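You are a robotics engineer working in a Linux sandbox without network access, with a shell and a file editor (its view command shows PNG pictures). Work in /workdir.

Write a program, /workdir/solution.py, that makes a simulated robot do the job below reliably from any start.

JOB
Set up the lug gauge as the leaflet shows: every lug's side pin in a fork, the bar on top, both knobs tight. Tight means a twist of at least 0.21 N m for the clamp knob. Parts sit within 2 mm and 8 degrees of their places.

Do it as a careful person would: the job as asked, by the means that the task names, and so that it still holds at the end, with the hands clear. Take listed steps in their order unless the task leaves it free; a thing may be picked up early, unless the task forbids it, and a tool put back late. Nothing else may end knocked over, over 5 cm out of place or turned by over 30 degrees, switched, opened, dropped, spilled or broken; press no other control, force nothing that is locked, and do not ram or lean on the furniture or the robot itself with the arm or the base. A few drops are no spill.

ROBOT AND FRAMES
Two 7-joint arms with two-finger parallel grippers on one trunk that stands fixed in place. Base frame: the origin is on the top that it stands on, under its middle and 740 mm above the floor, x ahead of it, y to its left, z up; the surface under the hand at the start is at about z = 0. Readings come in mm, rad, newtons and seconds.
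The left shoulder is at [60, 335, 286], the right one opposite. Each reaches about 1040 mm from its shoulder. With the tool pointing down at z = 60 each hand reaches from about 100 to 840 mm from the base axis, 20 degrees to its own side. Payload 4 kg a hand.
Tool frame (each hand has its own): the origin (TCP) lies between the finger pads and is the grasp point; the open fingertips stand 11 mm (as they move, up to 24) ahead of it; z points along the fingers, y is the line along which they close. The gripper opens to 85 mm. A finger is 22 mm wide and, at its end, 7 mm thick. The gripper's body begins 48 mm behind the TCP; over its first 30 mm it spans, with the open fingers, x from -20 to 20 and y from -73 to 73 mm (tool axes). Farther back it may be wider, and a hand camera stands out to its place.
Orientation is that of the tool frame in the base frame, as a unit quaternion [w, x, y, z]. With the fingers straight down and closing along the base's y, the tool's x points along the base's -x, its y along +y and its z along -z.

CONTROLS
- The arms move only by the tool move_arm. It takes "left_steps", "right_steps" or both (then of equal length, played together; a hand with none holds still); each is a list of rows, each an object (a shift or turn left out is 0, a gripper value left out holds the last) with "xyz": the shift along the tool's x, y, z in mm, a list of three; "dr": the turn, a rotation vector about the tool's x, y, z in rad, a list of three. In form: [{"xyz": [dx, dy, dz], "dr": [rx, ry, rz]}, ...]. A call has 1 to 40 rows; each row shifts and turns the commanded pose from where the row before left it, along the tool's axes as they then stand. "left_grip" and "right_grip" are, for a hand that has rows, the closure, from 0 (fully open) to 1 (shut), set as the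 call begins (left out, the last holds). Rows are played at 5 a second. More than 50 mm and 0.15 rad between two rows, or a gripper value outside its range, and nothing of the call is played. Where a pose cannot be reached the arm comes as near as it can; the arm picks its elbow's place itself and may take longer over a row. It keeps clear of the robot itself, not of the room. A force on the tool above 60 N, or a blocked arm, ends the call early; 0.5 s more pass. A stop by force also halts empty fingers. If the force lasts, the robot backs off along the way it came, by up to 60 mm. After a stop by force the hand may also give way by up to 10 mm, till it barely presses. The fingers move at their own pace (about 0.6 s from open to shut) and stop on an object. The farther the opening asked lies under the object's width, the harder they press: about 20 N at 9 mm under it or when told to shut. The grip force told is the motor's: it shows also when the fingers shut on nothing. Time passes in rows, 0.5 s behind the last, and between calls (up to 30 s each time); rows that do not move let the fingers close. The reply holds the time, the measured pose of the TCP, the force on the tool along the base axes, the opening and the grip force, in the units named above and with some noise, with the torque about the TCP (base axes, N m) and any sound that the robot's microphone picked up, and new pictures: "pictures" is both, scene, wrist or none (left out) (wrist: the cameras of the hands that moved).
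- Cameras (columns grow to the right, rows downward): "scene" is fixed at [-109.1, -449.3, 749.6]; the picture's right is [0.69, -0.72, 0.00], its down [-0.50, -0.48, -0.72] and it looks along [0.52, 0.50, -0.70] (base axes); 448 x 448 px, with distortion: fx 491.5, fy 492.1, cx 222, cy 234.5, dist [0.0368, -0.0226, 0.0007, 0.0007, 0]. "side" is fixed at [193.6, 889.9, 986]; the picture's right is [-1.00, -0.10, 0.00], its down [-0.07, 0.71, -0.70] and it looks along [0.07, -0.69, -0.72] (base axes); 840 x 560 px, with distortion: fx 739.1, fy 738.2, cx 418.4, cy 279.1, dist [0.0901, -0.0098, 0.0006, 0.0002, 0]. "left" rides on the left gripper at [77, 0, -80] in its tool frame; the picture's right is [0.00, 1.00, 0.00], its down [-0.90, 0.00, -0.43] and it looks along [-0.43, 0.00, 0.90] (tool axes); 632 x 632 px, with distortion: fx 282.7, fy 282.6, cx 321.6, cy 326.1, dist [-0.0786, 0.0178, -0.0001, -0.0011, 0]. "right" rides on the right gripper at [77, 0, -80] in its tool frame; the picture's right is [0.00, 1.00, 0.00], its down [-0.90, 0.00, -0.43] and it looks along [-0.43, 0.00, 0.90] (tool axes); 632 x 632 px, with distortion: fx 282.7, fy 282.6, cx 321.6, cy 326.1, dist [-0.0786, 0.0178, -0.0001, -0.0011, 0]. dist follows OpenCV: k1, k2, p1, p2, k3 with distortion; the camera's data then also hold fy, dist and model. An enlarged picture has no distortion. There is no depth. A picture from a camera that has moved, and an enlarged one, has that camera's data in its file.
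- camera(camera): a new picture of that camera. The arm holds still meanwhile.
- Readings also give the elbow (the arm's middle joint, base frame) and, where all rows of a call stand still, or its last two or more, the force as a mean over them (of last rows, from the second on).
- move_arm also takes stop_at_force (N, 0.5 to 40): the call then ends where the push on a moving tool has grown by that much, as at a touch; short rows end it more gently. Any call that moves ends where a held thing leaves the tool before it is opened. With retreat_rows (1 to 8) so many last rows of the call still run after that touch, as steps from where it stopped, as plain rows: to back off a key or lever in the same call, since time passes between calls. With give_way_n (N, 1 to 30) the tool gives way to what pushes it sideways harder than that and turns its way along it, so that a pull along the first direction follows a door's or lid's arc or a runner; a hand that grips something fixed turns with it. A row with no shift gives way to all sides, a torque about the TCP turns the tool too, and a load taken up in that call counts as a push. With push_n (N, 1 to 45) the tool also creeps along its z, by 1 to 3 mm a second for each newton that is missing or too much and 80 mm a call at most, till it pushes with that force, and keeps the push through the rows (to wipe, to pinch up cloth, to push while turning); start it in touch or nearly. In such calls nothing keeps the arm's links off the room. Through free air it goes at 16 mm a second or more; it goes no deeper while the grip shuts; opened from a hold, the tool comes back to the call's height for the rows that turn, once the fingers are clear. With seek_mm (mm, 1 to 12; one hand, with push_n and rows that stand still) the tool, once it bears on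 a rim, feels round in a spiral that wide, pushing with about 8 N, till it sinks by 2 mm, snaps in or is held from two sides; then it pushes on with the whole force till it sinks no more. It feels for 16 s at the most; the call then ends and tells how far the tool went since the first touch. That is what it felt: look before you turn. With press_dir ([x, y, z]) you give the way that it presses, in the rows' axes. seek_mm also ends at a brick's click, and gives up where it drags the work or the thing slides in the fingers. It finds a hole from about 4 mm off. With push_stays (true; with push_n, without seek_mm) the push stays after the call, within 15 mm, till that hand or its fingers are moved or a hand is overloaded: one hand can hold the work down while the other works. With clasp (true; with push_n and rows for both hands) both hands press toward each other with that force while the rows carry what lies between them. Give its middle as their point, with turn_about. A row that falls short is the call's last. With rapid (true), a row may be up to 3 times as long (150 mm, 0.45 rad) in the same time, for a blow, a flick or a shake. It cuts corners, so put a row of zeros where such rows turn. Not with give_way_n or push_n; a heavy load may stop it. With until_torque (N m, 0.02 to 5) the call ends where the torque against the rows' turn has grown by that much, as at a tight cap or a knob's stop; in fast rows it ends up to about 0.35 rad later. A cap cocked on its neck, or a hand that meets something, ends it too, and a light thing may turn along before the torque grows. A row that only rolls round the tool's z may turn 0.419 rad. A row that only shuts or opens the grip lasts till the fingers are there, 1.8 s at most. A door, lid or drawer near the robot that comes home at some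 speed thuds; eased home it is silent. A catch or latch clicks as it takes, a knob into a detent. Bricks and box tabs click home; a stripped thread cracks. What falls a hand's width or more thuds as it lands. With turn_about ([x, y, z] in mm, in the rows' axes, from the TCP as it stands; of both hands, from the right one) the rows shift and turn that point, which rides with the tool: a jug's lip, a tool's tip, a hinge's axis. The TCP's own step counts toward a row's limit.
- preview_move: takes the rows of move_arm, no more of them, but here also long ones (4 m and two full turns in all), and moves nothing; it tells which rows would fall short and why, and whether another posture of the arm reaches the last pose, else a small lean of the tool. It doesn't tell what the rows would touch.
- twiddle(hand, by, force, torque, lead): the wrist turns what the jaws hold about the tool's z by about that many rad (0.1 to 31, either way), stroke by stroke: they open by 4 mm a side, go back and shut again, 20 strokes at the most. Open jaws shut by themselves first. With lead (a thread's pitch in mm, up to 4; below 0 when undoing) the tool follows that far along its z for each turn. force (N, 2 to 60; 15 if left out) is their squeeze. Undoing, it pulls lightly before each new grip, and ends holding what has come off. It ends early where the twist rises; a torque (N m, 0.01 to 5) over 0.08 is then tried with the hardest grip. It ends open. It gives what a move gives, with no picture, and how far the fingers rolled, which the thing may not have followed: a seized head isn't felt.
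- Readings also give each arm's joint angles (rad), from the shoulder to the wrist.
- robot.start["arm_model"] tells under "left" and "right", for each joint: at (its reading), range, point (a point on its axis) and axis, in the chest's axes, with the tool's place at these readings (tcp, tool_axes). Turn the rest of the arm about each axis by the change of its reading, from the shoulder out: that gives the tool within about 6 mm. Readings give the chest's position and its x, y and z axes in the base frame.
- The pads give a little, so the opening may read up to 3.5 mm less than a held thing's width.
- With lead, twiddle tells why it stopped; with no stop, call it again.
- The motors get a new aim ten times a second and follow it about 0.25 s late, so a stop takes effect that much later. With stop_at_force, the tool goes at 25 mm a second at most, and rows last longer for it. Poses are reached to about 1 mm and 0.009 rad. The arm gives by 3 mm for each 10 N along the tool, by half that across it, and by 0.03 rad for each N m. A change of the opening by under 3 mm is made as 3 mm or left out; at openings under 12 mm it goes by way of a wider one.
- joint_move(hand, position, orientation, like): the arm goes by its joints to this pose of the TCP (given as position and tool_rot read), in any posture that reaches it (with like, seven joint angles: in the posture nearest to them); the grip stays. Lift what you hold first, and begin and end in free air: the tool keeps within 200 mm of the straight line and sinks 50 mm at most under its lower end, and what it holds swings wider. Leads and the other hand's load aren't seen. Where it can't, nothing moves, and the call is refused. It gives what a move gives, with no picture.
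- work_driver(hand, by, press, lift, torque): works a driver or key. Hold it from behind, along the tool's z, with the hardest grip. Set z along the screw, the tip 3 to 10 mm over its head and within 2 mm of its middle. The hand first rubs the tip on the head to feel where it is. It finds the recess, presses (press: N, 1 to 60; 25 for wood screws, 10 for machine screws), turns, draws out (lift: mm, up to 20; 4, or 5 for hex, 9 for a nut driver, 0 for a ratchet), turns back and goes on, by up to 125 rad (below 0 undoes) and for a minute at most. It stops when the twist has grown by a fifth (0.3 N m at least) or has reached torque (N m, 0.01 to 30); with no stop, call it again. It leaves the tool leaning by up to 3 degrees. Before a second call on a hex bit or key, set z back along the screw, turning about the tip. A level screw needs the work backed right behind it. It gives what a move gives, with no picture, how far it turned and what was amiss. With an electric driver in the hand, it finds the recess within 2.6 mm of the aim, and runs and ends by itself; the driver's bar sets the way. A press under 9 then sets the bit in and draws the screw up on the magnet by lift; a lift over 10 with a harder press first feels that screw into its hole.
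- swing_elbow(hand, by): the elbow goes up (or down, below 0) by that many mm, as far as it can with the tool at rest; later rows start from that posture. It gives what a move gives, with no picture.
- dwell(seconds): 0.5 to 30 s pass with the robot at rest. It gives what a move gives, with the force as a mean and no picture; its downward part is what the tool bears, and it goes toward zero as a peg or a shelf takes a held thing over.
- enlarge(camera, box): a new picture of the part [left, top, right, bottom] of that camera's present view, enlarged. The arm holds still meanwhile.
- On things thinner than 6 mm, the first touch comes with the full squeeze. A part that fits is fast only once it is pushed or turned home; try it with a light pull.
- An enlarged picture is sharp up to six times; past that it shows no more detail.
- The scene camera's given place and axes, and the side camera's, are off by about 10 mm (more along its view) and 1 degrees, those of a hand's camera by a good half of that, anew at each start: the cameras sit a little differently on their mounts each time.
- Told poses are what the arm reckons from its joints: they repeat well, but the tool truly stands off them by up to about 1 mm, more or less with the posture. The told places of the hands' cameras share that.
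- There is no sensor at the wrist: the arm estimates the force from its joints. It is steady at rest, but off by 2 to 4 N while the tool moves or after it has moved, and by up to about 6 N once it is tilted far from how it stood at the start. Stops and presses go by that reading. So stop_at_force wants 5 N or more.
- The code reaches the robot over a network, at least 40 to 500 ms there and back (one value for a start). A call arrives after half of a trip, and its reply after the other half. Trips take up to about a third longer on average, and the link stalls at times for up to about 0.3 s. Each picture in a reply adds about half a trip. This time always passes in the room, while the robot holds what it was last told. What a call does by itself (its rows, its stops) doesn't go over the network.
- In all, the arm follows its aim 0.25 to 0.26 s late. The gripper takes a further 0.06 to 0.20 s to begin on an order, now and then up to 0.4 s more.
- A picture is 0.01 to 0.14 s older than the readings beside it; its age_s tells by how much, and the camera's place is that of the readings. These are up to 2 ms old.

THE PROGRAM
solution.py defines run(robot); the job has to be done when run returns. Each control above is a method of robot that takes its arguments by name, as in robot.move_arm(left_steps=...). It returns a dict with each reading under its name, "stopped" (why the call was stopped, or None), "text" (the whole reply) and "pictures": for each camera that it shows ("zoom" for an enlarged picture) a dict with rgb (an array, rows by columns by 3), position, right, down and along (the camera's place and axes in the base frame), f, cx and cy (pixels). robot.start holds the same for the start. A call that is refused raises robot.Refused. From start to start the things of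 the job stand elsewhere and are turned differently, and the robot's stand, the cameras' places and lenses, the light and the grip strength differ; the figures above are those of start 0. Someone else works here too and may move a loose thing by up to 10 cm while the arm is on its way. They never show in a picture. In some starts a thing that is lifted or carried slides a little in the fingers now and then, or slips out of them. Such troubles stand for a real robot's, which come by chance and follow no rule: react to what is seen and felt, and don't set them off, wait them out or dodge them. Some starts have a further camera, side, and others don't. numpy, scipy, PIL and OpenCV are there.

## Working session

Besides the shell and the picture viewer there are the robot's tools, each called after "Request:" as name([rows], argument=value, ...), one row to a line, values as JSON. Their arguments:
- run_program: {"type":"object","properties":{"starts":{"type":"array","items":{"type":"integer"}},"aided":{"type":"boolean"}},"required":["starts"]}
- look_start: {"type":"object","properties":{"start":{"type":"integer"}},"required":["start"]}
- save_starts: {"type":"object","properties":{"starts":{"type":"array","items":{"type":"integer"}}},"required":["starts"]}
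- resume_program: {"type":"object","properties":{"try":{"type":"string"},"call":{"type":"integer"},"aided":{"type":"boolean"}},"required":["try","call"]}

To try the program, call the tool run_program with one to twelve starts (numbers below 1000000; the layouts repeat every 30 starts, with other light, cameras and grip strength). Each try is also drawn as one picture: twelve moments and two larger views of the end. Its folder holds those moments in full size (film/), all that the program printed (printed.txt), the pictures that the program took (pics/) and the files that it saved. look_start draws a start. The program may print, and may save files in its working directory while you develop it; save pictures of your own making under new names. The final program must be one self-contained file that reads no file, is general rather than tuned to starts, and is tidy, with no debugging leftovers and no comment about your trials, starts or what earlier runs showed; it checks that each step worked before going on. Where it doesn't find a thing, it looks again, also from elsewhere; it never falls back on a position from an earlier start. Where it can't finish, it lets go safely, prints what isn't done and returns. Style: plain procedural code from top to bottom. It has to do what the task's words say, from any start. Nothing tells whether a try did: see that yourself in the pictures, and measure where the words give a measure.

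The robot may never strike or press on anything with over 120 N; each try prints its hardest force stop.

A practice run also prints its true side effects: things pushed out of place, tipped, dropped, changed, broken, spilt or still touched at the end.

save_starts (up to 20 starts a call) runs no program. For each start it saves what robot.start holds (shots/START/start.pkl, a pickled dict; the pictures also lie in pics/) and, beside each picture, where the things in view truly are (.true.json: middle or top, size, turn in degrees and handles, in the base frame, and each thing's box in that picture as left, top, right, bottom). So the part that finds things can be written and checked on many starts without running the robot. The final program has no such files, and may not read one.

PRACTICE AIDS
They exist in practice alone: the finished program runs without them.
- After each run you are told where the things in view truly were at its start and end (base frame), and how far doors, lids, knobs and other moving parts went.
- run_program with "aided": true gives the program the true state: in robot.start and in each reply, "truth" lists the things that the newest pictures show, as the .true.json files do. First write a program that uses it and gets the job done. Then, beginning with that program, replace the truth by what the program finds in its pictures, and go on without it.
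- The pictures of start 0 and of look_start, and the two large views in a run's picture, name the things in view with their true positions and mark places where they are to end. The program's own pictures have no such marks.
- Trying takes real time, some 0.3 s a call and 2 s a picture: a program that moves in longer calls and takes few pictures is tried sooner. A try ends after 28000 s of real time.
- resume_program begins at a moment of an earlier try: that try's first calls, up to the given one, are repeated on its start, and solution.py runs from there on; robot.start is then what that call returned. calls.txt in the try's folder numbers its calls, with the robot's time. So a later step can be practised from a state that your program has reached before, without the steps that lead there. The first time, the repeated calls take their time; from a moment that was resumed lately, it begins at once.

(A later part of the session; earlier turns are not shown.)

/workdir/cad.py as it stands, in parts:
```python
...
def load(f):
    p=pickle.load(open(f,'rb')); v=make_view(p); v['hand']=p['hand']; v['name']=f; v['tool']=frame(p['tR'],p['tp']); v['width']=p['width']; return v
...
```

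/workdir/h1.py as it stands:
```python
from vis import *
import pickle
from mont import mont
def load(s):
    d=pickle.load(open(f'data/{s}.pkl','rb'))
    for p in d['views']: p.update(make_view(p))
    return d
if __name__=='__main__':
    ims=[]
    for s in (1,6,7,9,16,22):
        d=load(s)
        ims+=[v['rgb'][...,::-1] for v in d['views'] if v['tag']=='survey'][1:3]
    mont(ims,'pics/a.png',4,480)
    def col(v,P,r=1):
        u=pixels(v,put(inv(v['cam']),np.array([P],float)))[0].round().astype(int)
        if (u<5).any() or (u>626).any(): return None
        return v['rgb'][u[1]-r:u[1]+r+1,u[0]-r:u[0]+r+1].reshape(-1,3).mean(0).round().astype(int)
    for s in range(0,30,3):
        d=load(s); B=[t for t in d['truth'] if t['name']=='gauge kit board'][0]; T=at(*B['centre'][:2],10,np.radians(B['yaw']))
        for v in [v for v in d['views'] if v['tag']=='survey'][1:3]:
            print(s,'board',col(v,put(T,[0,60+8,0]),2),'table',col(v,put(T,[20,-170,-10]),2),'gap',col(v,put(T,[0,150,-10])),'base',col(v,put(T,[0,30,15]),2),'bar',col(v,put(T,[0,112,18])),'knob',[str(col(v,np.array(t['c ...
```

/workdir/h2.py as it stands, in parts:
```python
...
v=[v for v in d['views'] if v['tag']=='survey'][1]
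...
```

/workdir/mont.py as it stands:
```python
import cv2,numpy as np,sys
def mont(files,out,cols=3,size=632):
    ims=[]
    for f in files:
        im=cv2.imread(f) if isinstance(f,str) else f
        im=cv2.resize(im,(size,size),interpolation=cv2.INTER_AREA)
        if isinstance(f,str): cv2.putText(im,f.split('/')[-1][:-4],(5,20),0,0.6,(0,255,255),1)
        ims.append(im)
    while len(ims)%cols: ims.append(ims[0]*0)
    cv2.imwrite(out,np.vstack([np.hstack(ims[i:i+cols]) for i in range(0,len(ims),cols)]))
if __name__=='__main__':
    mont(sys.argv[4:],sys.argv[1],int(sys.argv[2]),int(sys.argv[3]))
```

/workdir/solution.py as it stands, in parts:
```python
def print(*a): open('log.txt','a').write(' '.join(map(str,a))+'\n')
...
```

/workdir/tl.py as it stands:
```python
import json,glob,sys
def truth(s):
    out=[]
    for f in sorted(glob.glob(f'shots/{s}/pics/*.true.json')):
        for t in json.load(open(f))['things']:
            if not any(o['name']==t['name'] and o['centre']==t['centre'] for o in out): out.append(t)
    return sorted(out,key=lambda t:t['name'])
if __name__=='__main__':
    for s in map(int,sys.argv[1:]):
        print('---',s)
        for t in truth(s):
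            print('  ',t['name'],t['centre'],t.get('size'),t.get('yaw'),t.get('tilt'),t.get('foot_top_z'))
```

```bash
cd /workdir && cat cad.py && cat h2.py && python tl.py 0 3 && python -c "
import pickle
d=pickle.load(open('data/3.pkl','rb'))
for t in d['truth']: print(t)
print([ (v['tag'],v['hand']) for v in d['views']])
"
```

```text
from vis import *
import pickle,glob
from scipy.spatial import cKDTree
np.set_printoptions(precision=2,suppress=True,linewidth=200)
D=dict(bx=145,by=36,bz=16,dy=-21,d1=21,d2=89,d3=-29,d4=-81,dr=3,dh=10,dtr=2,dc=2,sx=127,sy=8,sr=4,sh=48,str=3,sc=1.2,
 kx=52,ky=24.5,kz=12,hy=-17.5,hw=34,hr_=26,hrad=3.6,n0=-38,pitch=34,py=-5.5,pr=1.7,ph=5,ptr=1.0,pc=1.2,
 r0=1,r1=17.5,ri=6,ro=8.5,rh=2,rh2=3.2,f0=9.5,f1=13.5,fy=11.5,fi=2.5,fo=5,fh=6.5,fh2=8,fto=5.5,
 Lx=140,Ly=9,Lz=10,Lh=4.8,Ls=2.8,Lsx=127,
 c0=5,c1=5,cy=5,cz=12,tz=2.5,tx=17,tr=5,thr=2.1,tpr=1.75,tph=16,spz=6.5,spr=1.8,spl=16,colr=2.3,coll=7.5,
 nr=15,nz0=5,nz=15,nh=4.4,hub=8,
 gx=11,gt=7.5,gl=37.5,gz=24,gi=0,gc=3)
def base(D):
    s=[box(-D['bx'],D['bx'],-D['by'],D['by'],-D['bz'],0)]
    s+=[lathe(D[k],D['dy'],[(D['dr'],0),(D['dr'],D['dh']-D['dc']),(D['dtr'],D['dh'])]) for k in ('d1','d2','d3','d4')]
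    s+=[lathe(k*D['sx'],D['sy'],[(D['sr'],0),(D['sr'],D['sh']-D['sc']),(D['str'],D['sh'])]) for k in (-1,1)]
    return make_model(s,pitch=1.5)
def block(D,m):
    z=D['kz']; s=[box(-D['kx'],D['kx'],-D['ky'],D['ky'],0,z)]
    for i in range(3):
        x=m*(D['n0']+i*D['pitch'])
        s.append(lathe(x,D['py'],[(D['pr'],z),(D['pr'],z+D['ph']-D['pc']),(D['ptr'],z+D['ph'])],12))
        for k in (-1,1):
            s.append(np.array([[x+k*a,y,z+b] for y in (D['r0'],D['r1']) for a,b in ((D['ri'],0),(D['ro'],0),(D['ri'],D['rh']),(D['ro'],D['rh']),((D['ri']+D['ro'])/2,D['rh2']))]))
            s.append(np.array([[x+m*a,D['fy']+k*y,z+b] for a in (D['f0'],D['f1']) for y,b in ((D['fi'],0),(D['fo'],0),(D['fi'],D['fh']),(D['fto'],D['fh2']))]))
    w=D['hw'] if m>0 else D['hr_']
    return make_model(s,[(k*w,D['hy'],z,D['hrad'],1) for k in (-1,1)],1.0)
def bar(D):
    return make_model([box(-D['Lx'],D['Lx'],-D['Ly'],D['Ly'],0,D['Lz'])],[(k*D['Lsx'],0,D['Lz'],D['Lh'],1) for k in (-1,1)]+[(k*D['pitch'],0,D['Lz'],D['Ls'],1) for k in (-2.5,-1.5,-.5,.5,1.5,2.5)],1.5)
def lug(D,m):
    t=lathe(D['tx'],0,[(D['tr'],0),(D['tr'],D['tz'])])
    side=lambda prof: lathe(0,D['spz'],prof,12)[:,[0,2,1]]*[1,m,1]
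    s=[box(-D['c0'],D['c1'],-D['cy'],D['cy'],0,D['cz']),np.vstack([box(0,1,-D['tr'],D['tr'],0,D['tz']),t]),
       lathe(0,0,[(D['tpr'],11),(D['tpr'],D['tph']-.5),(D['tpr']-.5,D['tph'])],12),side([(D['spr'],4),(D['spr'],D['spl']-.5),(D['spr']-.5,D['spl'])]),side([(D['colr'],4),(D['colr'],D['coll'])])]
    return make_model(s,[(D['tx'],0,D['tz'],D['thr'],1),(D['tx'],0,0,D['thr'],-1)],0.5)
def knob(D):
    return make_model([lathe(0,0,[(D['nr'],D['nz0']),(D['nr'],D['nz'])],12),lathe(0,0,[(D['hub'],0),(D['hub'],D['nz0'])],12)],[(0,0,D['nz'],D['nh'],1)],0.8)
BUILD=dict(base=base,white=lambda D:block(D,1),red=lambda D:block(D,-1),bar=bar,gold=lambda D:lug(D,-1),black=lambda D:lug(D,1),knob=knob)
def load(f):
    p=pickle.load(open(f,'rb')); v=make_view(p); v['hand']=p['hand']; v['name']=f; v['tool']=frame(p['tR'],p['tp']); v['width']=p['width']; return v
def draw(v,items,scale=1):
    im=cv2.resize(v['rgb'][...,::-1],None,fx=scale,fy=scale,interpolation=cv2.INTER_CUBIC).copy()
    for model,T in items:
        i=seen_edges(model,v,T)
        for u in (pixels(v,put(T,model['P'][i]))+.5)*scale-.5: cv2.circle(im,tuple((u*16).round().astype(int)),8,(0,255,0),-1,cv2.LINE_AA,4)
    return im
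def bundle(obs,poses,cams,D,free,sig,free_cam=True,viewsig=0,verbose=True,flat=()):
    """obs: (view,posekey); poses: key->(modelname,T); cams: key->correction"""
    pk=list(poses); ck=list(cams); views=list({id(v):v for v,_ in obs}.values()); vid={id(v):i for i,v in enumerate(views)}
    for v in views: v.setdefault('d',np.eye(4))
    o_c=6*len(pk); o_v=o_c+6*len(ck); o_d=o_v+6*len(views); n=o_d+len(free)
    for sigma in sig:
        names={poses[k][0] for k in pk}; M={m:BUILD[m](D) for m in names}; dP={}
        for m in names:
            dP[m]=[]
            for f in free:
                M2=BUILD[m]({**D,f:D[f]+0.01}); key=lambda M:np.c_[M['P'],3*(M['N1']+M['N2'])]
                d,j=cKDTree(key(M2)).query(key(M[m])); dd=(M2['P'][j]-M[m]['P'])/0.01; dd-=M[m]['T']*(dd*M[m]['T']).sum(1)[:,None]; dd[norm(dd,axis=1)>4]=0; dP[m].append(dd)
        profs=[]
        TT=lambda v,k: inv(v['told']@cams[v['cam']]@v['d'])@poses[k][1]
        for v,k in obs:
            T=TT(v,k); m=M[poses[k][0]]; i=seen_edges(m,v,T,v.get('covers',())); 
            profs.append((edge_profiles(m,v,T,i,3*sigma+.5),i) if len(i)>5 else None)
        H=np.zeros((n,n)); g=np.zeros(n); rs=[]
        for (v,k),pi in zip(obs,profs):
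            if pi is None: continue
            pr,i=pi; T=TT(v,k); s0=edge_shift(pr,v,T); r,w,q=edge_pull(pr,s0,sigma); J=np.zeros((len(r),n))
            for a in range(6):
                e=np.zeros(6); e[a]=1e-3 if a<3 else 1e-5
                J[:,6*pk.index(k)+a]=(edge_shift(pr,v,T@step_of(e))-s0)/e[a]
                jc=(edge_shift(pr,v,inv(step_of(e))@T)-s0)/e[a]
                J[:,o_c+6*ck.index(v['cam'])+a]=jc; J[:,o_v+6*vid[id(v)]+a]=jc
            for a,f in enumerate(free):
                J[:,o_d+a]=(edge_shift({**pr,'P':pr['P']+0.01*dP[poses[k][0]][a][i]},v,T)-s0)/0.01
            w=w*np.minimum(pr['scale']/3,2)
            H+=J.T@(w[:,None]*J); g+=J.T@(w*r); rs.append((np.sqrt((w*r*r).sum()/w.sum()),q.mean()))
        lam=np.r_[np.concatenate([[.01]*3+([1e12,1e12,10] if k in flat else [10]*3) for k in pk]),np.tile([.01]*3+[100]*3 if free_cam else [1e12]*6,len(ck)),np.tile([1/viewsig**2]*3+[(300/viewsig)**2]*3 if viewsig else [1e12]*6,len(views)),np.full(len(free),3.)]
        for j,v in enumerate(views):
            if viewsig: g[o_v+6*j:o_v+6*j+6]-=lam[o_v+6*j:o_v+6*j+6]*np.r_[v['d'][:3,3],rotvec(v['d'])]
        x=np.linalg.solve(H+np.diag(lam),g)*1.3
        for j,k in enumerate(pk): poses[k]=(poses[k][0],poses[k][1]@step_of(x[6*j:6*j+6]))
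        for j,k in enumerate(ck): cams[k]=cams[k]@step_of(x[o_c+6*j:o_c+6*j+6])
        for j,v in enumerate(views): v['d']=v['d']@step_of(x[o_v+6*j:o_v+6*j+6])
        for a,f in enumerate(free): D[f]+=x[o_d+a]
    if verbose:
        print('rms,q',np.mean(rs,0))
        for k in pk: print(k,poses[k][1][:3,3],np.degrees(Rotation.from_matrix(poses[k][1][:3,:3]).as_euler('xyz')))
        for k in ck: print(k,cams[k][:3,3],np.degrees(rotvec(cams[k])))
        if free: print({f:round(float(D[f]),2) for f in free})
    return TT
def tipz(w): return 24.3-57.15+np.sqrt(57.15**2-(w/2-5.5)**2)
def finger(D,m):
    a=np.linspace(0,np.pi/2,5); r=D['gc']
    prof=[(k*(D['gx']-r+r*np.cos(t)),-r+r*np.sin(t)) for t in a for k in (-1,1)]+[(k*D['gx'],-D['gl']) for k in (-1,1)]
    return make_model([np.array([[x,m*y,z] for x,z in prof for y in (0,D['gt'])])],[],0.5)
BUILD['f+']=lambda D:finger(D,1); BUILD['f-']=lambda D:finger(D,-1)
from h1 import *
np.set_printoptions(precision=2,suppress=True,linewidth=200)
def col(v,P,r=1):
    u=pixels(v,put(inv(v['cam']),np.array([P],float)))[0].round().astype(int)
    if (u<5).any() or (u>626).any(): return None
    return v['rgb'][u[1]-r:u[1]+r+1,u[0]-r:u[0]+r+1].reshape(-1,3).mean(0).round().astype(int)
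for s in (0,7,16):
    d=load(s); B=[t for t in d['truth'] if t['name']=='gauge kit board'][0]; T=at(*B['centre'][:2],10,np.radians(B['yaw']))
    for v in d['views']:
        c=[col(v,put(T,[a*205+b,y+b,4]),2) for a in(-1,1) for y in (-60,0,60) for b in (-16,16)]; c=[k for k in c if k is not None]
        if c: print(s,v['hand'][0],str(v['tag'])[:14],np.median(c,0),v['rgb'].mean().round(),end=' || ')
    print()
# board geometry
def board(p):
    a,b,h,rx,ry,rw,rl,off=p
    return make_model([box(-330,330,-140,140,-10,0)]+[box(k*a-h,k*a+h,off+j*b-h,off+j*b+h,0,4) for k in(-1,1) for j in(-1,0,1)]+[box(k*rx-rw,k*rx+rw,ry-rl,ry+rl,0,8) for k in (-1,1)],pitch=4)
from cad import draw
d=load(0); M=board([205,60,24,70,112,4,18,0])
v=[v for v in d['views'] if v['tag']=='survey'][1]
cv2.imwrite('pics/a.png',draw(v,[(M,inv(v['cam'])@at(310,-20,10,-np.pi/2))],3)[500:1700])
--- 0
   clamp knob [279.0, 326.0, 8.0] [30.0, 30.0, 15.0] 0.0 0 [0.0, 15.0]
   clamp knob [429.0, -274.0, 18.0] [30.0, 30.0, 15.0] -16.0 0 [10.0, 25.0]
   gauge bar [422.0, -20.0, 23.0] [280.0, 18.0, 10.0] -90.0 0 [18.0, 28.0]
   gauge base [335.0, -20.0, 42.0] [290.0, 72.0, 64.0] -90.0 0 [10.0, 74.0]
   gauge kit board [310.0, -20.0, 9.0] [660.0, 280.0, 18.0] -90.0 0 [0.0, 18.0]
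   gauge leaflet [569.0, -20.0, 133.0] [420.0, 193.0, 265.0] -90.0 0 [0.0, 265.0]
   nest block [139.0, 101.0, 16.0] [104.0, 49.0, 20.0] 140.0 7 [0.0, 32.0]
   nest block [213.0, -143.0, 20.0] [104.0, 49.0, 20.0] -23.0 0 [10.0, 30.0]
   plated lug [247.0, 92.0, 18.0] [27.0, 21.0, 16.0] -46.0 0 [10.0, 26.0]
   plated lug [257.0, 142.0, 18.0] [27.0, 21.0, 16.0] 98.0 0 [10.0, 26.0]
   plated lug [390.0, 203.0, 22.0] [27.0, 21.0, 16.0] 88.0 0 [14.0, 30.0]
   plated lug [372.0, -206.0, 22.0] [27.0, 21.0, 16.0] 137.0 0 [14.0, 30.0]
   plated lug [322.0, -225.0, 22.0] [27.0, 21.0, 16.0] 160.0 0 [14.0, 30.0]
   plated lug [262.0, -225.0, 22.0] [27.0, 21.0, 16.0] -174.0 0 [14.0, 30.0]
   yellow cloth [319.0, -552.0, 18.0] None None None None
--- 3
   clamp knob [347.0, 345.0, 8.0] [30.0, 30.0, 15.0] -104.0 0 [0.0, 15.0]
   clamp knob [307.0, -270.0, 18.0] [30.0, 30.0, 15.0] -83.0 0 [10.0, 25.0]
   gauge bar [470.0, -6.0, 23.0] [280.0, 18.0, 10.0] -92.0 0 [18.0, 28.0]
   gauge base [383.0, -3.0, 42.0] [290.0, 72.0, 64.0] -92.0 0 [10.0, 74.0]
   gauge kit board [358.0, -2.0, 9.0] [660.0, 280.0, 18.0] -92.0 0 [0.0, 18.0]
   gauge leaflet [620.0, -20.0, 133.0] [420.0, 193.0, 265.0] -90.0 0 [0.0, 265.0]
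   nest block [278.0, 75.0, 20.0] [104.0, 49.0, 20.0] -92.0 0 [10.0, 30.0]
   nest block [273.0, -74.0, 20.0] [104.0, 49.0, 20.0] -92.0 0 [10.0, 30.0]
   plated lug [443.0, 171.0, 22.0] [27.0, 21.0, 16.0] -23.0 0 [14.0, 30.0]
   plated lug [315.0, 162.0, 18.0] [27.0, 21.0, 16.0] -175.0 0 [10.0, 26.0]
   plated lug [389.0, 198.0, 22.0] [27.0, 21.0, 16.0] 174.0 0 [14.0, 30.0]
   plated lug [428.0, -209.0, 22.0] [27.0, 21.0, 16.0] -168.0 0 [14.0, 30.0]
   plated lug [363.0, -207.0, 22.0] [27.0, 21.0, 16.0] 158.0 0 [14.0, 30.0]
   plated lug [308.0, -178.0, 22.0] [27.0, 21.0, 16.0] 0.0 0 [14.0, 30.0]
{'name': 'gauge base', 'centre': [383.0, -3.0, 42.0], 'size': [290.0, 72.0, 64.0], 'yaw': -92.0, 'tilt': 0, 'foot_top_z': [10.0, 74.0]}
{'name': 'plated lug', 'centre': [443.0, 171.0, 22.0], 'size': [27.0, 21.0, 16.0], 'yaw': -23.0, 'tilt': 0, 'foot_top_z': [14.0, 30.0]}
{'name': 'plated lug', 'centre': [315.0, 162.0, 18.0], 'size': [27.0, 21.0, 16.0], 'yaw': -175.0, 'tilt': 0, 'foot_top_z': [10.0, 26.0]}
{'name': 'plated lug', 'centre': [389.0, 198.0, 22.0], 'size': [27.0, 21.0, 16.0], 'yaw': 174.0, 'tilt': 0, 'foot_top_z': [14.0, 30.0]}
{'name': 'nest block', 'centre': [278.0, 75.0, 20.0], 'size': [104.0, 49.0, 20.0], 'yaw': -92.0, 'tilt': 0, 'foot_top_z': [10.0, 30.0]}
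{'name': 'plated lug', 'centre': [428.0, -209.0, 22.0], 'size': [27.0, 21.0, 16.0], 'yaw': -168.0, 'tilt': 0, 'foot_top_z': [14.0, 30.0]}
{'name': 'plated lug', 'centre': [363.0, -207.0, 22.0], 'size': [27.0, 21.0, 16.0], 'yaw': 158.0, 'tilt': 0, 'foot_top_z': [14.0, 30.0]}
{'name': 'plated lug', 'centre': [308.0, -178.0, 22.0], 'size': [27.0, 21.0, 16.0], 'yaw': 0.0, 'tilt': 0, 'foot_top_z': [14.0, 30.0]}
{'name': 'nest block', 'centre': [273.0, -74.0, 20.0], 'size': [104.0, 49.0, 20.0], 'yaw': -92.0, 'tilt': 0, 'foot_top_z': [10.0, 30.0]}
{'name': 'gauge bar', 'centre': [470.0, -6.0, 23.0], 'size': [280.0, 18.0, 10.0], 'yaw': -92.0, 'tilt': 0, 'foot_top_z': [18.0, 28.0]}
{'name': 'clamp knob', 'centre': [347.0, 345.0, 8.0], 'size': [30.0, 30.0, 15.0], 'yaw': -104.0, 'tilt': 0, 'foot_top_z': [0.0, 15.0]}
{'name': 'clamp knob', 'centre': [307.0, -270.0, 18.0], 'size': [30.0, 30.0, 15.0], 'yaw': -83.0, 'tilt': 0, 'foot_top_z': [10.0, 25.0]}
{'name': 'gauge leaflet', 'centre': [620.0, -20.0, 133.0], 'size': [420.0, 193.0, 265.0], 'yaw': -90.0, 'tilt': 0, 'foot_top_z': [0.0, 265.0]}
{'name': 'gauge kit board', 'centre': [358.0, -2.0, 9.0], 'size': [660.0, 280.0, 18.0], 'yaw': -92.0, 'tilt': 0, 'foot_top_z': [0.0, 18.0]}
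{'name': 'white tray', 'centre': [605.0, 530.0, 15.0], 'size': [230.0, 230.0, 30.0], 'yaw': -90.0, 'tilt': 0, 'foot_top_z': [0.0, 30.0]}
{'name': 'yellow cloth', 'centre': [369.0, -552.0, 18.0], 'corners': [[495.0, -598.0, 11.0], [476.0, -484.0, 18.0], [257.0, -527.0, 5.0], [278.0, -593.0, 1.0]], 'top_z': 64.0, 'own_corners': [[302.0, -486.0, 1.0], [266.0, -571.0, 21.0], [469.0, -581.0, 3.0], [404.0, -450.0, 1.0]], 'lies_open': 0.34}
[('fin', 'left'), ('fin', 'right'), ('survey', 'left'), ('survey', 'right'), ('survey', 'left'), ('survey', 'right'), (('nest block', [278.0, 75.0, 20.0]), 'left'), (('nest block', [278.0, 75.0, 20.0]), 'left'), (('plated lug', [315.0, 162.0, 18.0]), 'left'), (('plated lug', [315.0, 162.0, 18.0]), 'left'), (('plated lug', [443.0, 171.0, 22.0]), 'left'), (('plated lug', [443.0, 171.0, 22.0]), 'left'), (('plated lug', [389.0, 198.0, 22.0]), 'left'), (('plated lug', [389.0, 198.0, 22.0]), 'left'), (('clamp knob', [347.0, 345.0, 8.0]), 'left'), (('clamp knob', [347.0, 345.0, 8.0]), 'left'), (('clamp knob', [307.0, -270.0, 18.0]), 'right'), (('clamp knob', [307.0, -270.0, 18.0]), 'right'), (('plated lug', [428.0, -209.0, 22.0]), 'right'), (('plated lug', [428.0, -209.0, 22.0]), 'right'), (('plated lug', [363.0, -207.0, 22.0]), 'right'), (('plated lug', [363.0, -207.0, 22.0]), 'right'), (('plated lug', [308.0, -178.0, 22.0]), 'right'), (('plated lug', [308.0, -178.0, 22.0]), 'right'), (('nest block', [273.0, -74.0, 20.0]), 'right'), (('nest block', [273.0, -74.0, 20.0]), 'right'), (('gauge bar', [470.0, -6.0, 23.0]), 'right'), (('gauge bar', [470.0, -6.0, 23.0]), 'right'), (('gauge base', [383.0, -3.0, 42.0]), 'right'), (('gauge base', [383.0, -3.0, 42.0]), 'right')]
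```

View /workdir/start0/pics/000_side.png

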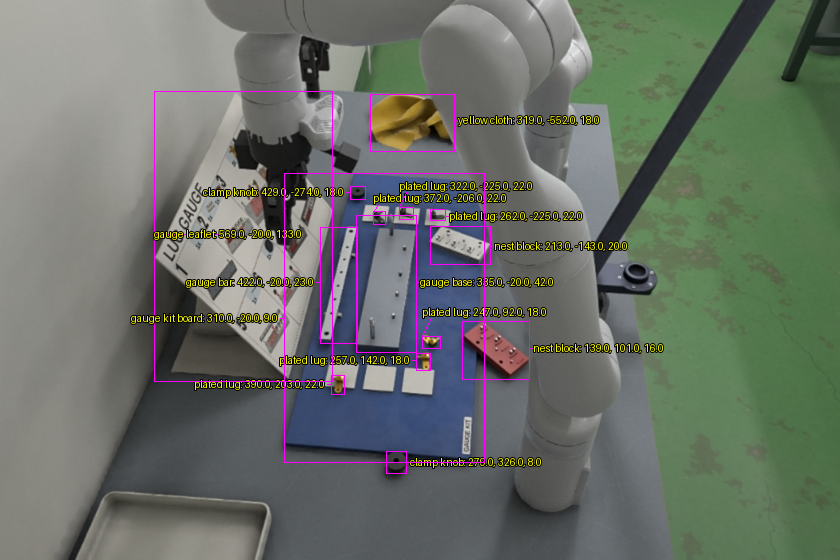

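```bash
cd /workdir && export OMP_NUM_THREADS=1 && cat > h3.py <<'E'
from h1 import *
import sys
s=int(sys.argv[1]); d=load(s)
mont([v['rgb'][...,::-1] for v in d['views'] if v['tag']=='survey'],'pics/a.png',2,632)
mont([v['rgb'][...,::-1] for v in d['views'] if isinstance(v['tag'],tuple)],'pics/b.png',6,260)
E
python h3.py 12
```

```text
(no output)
```

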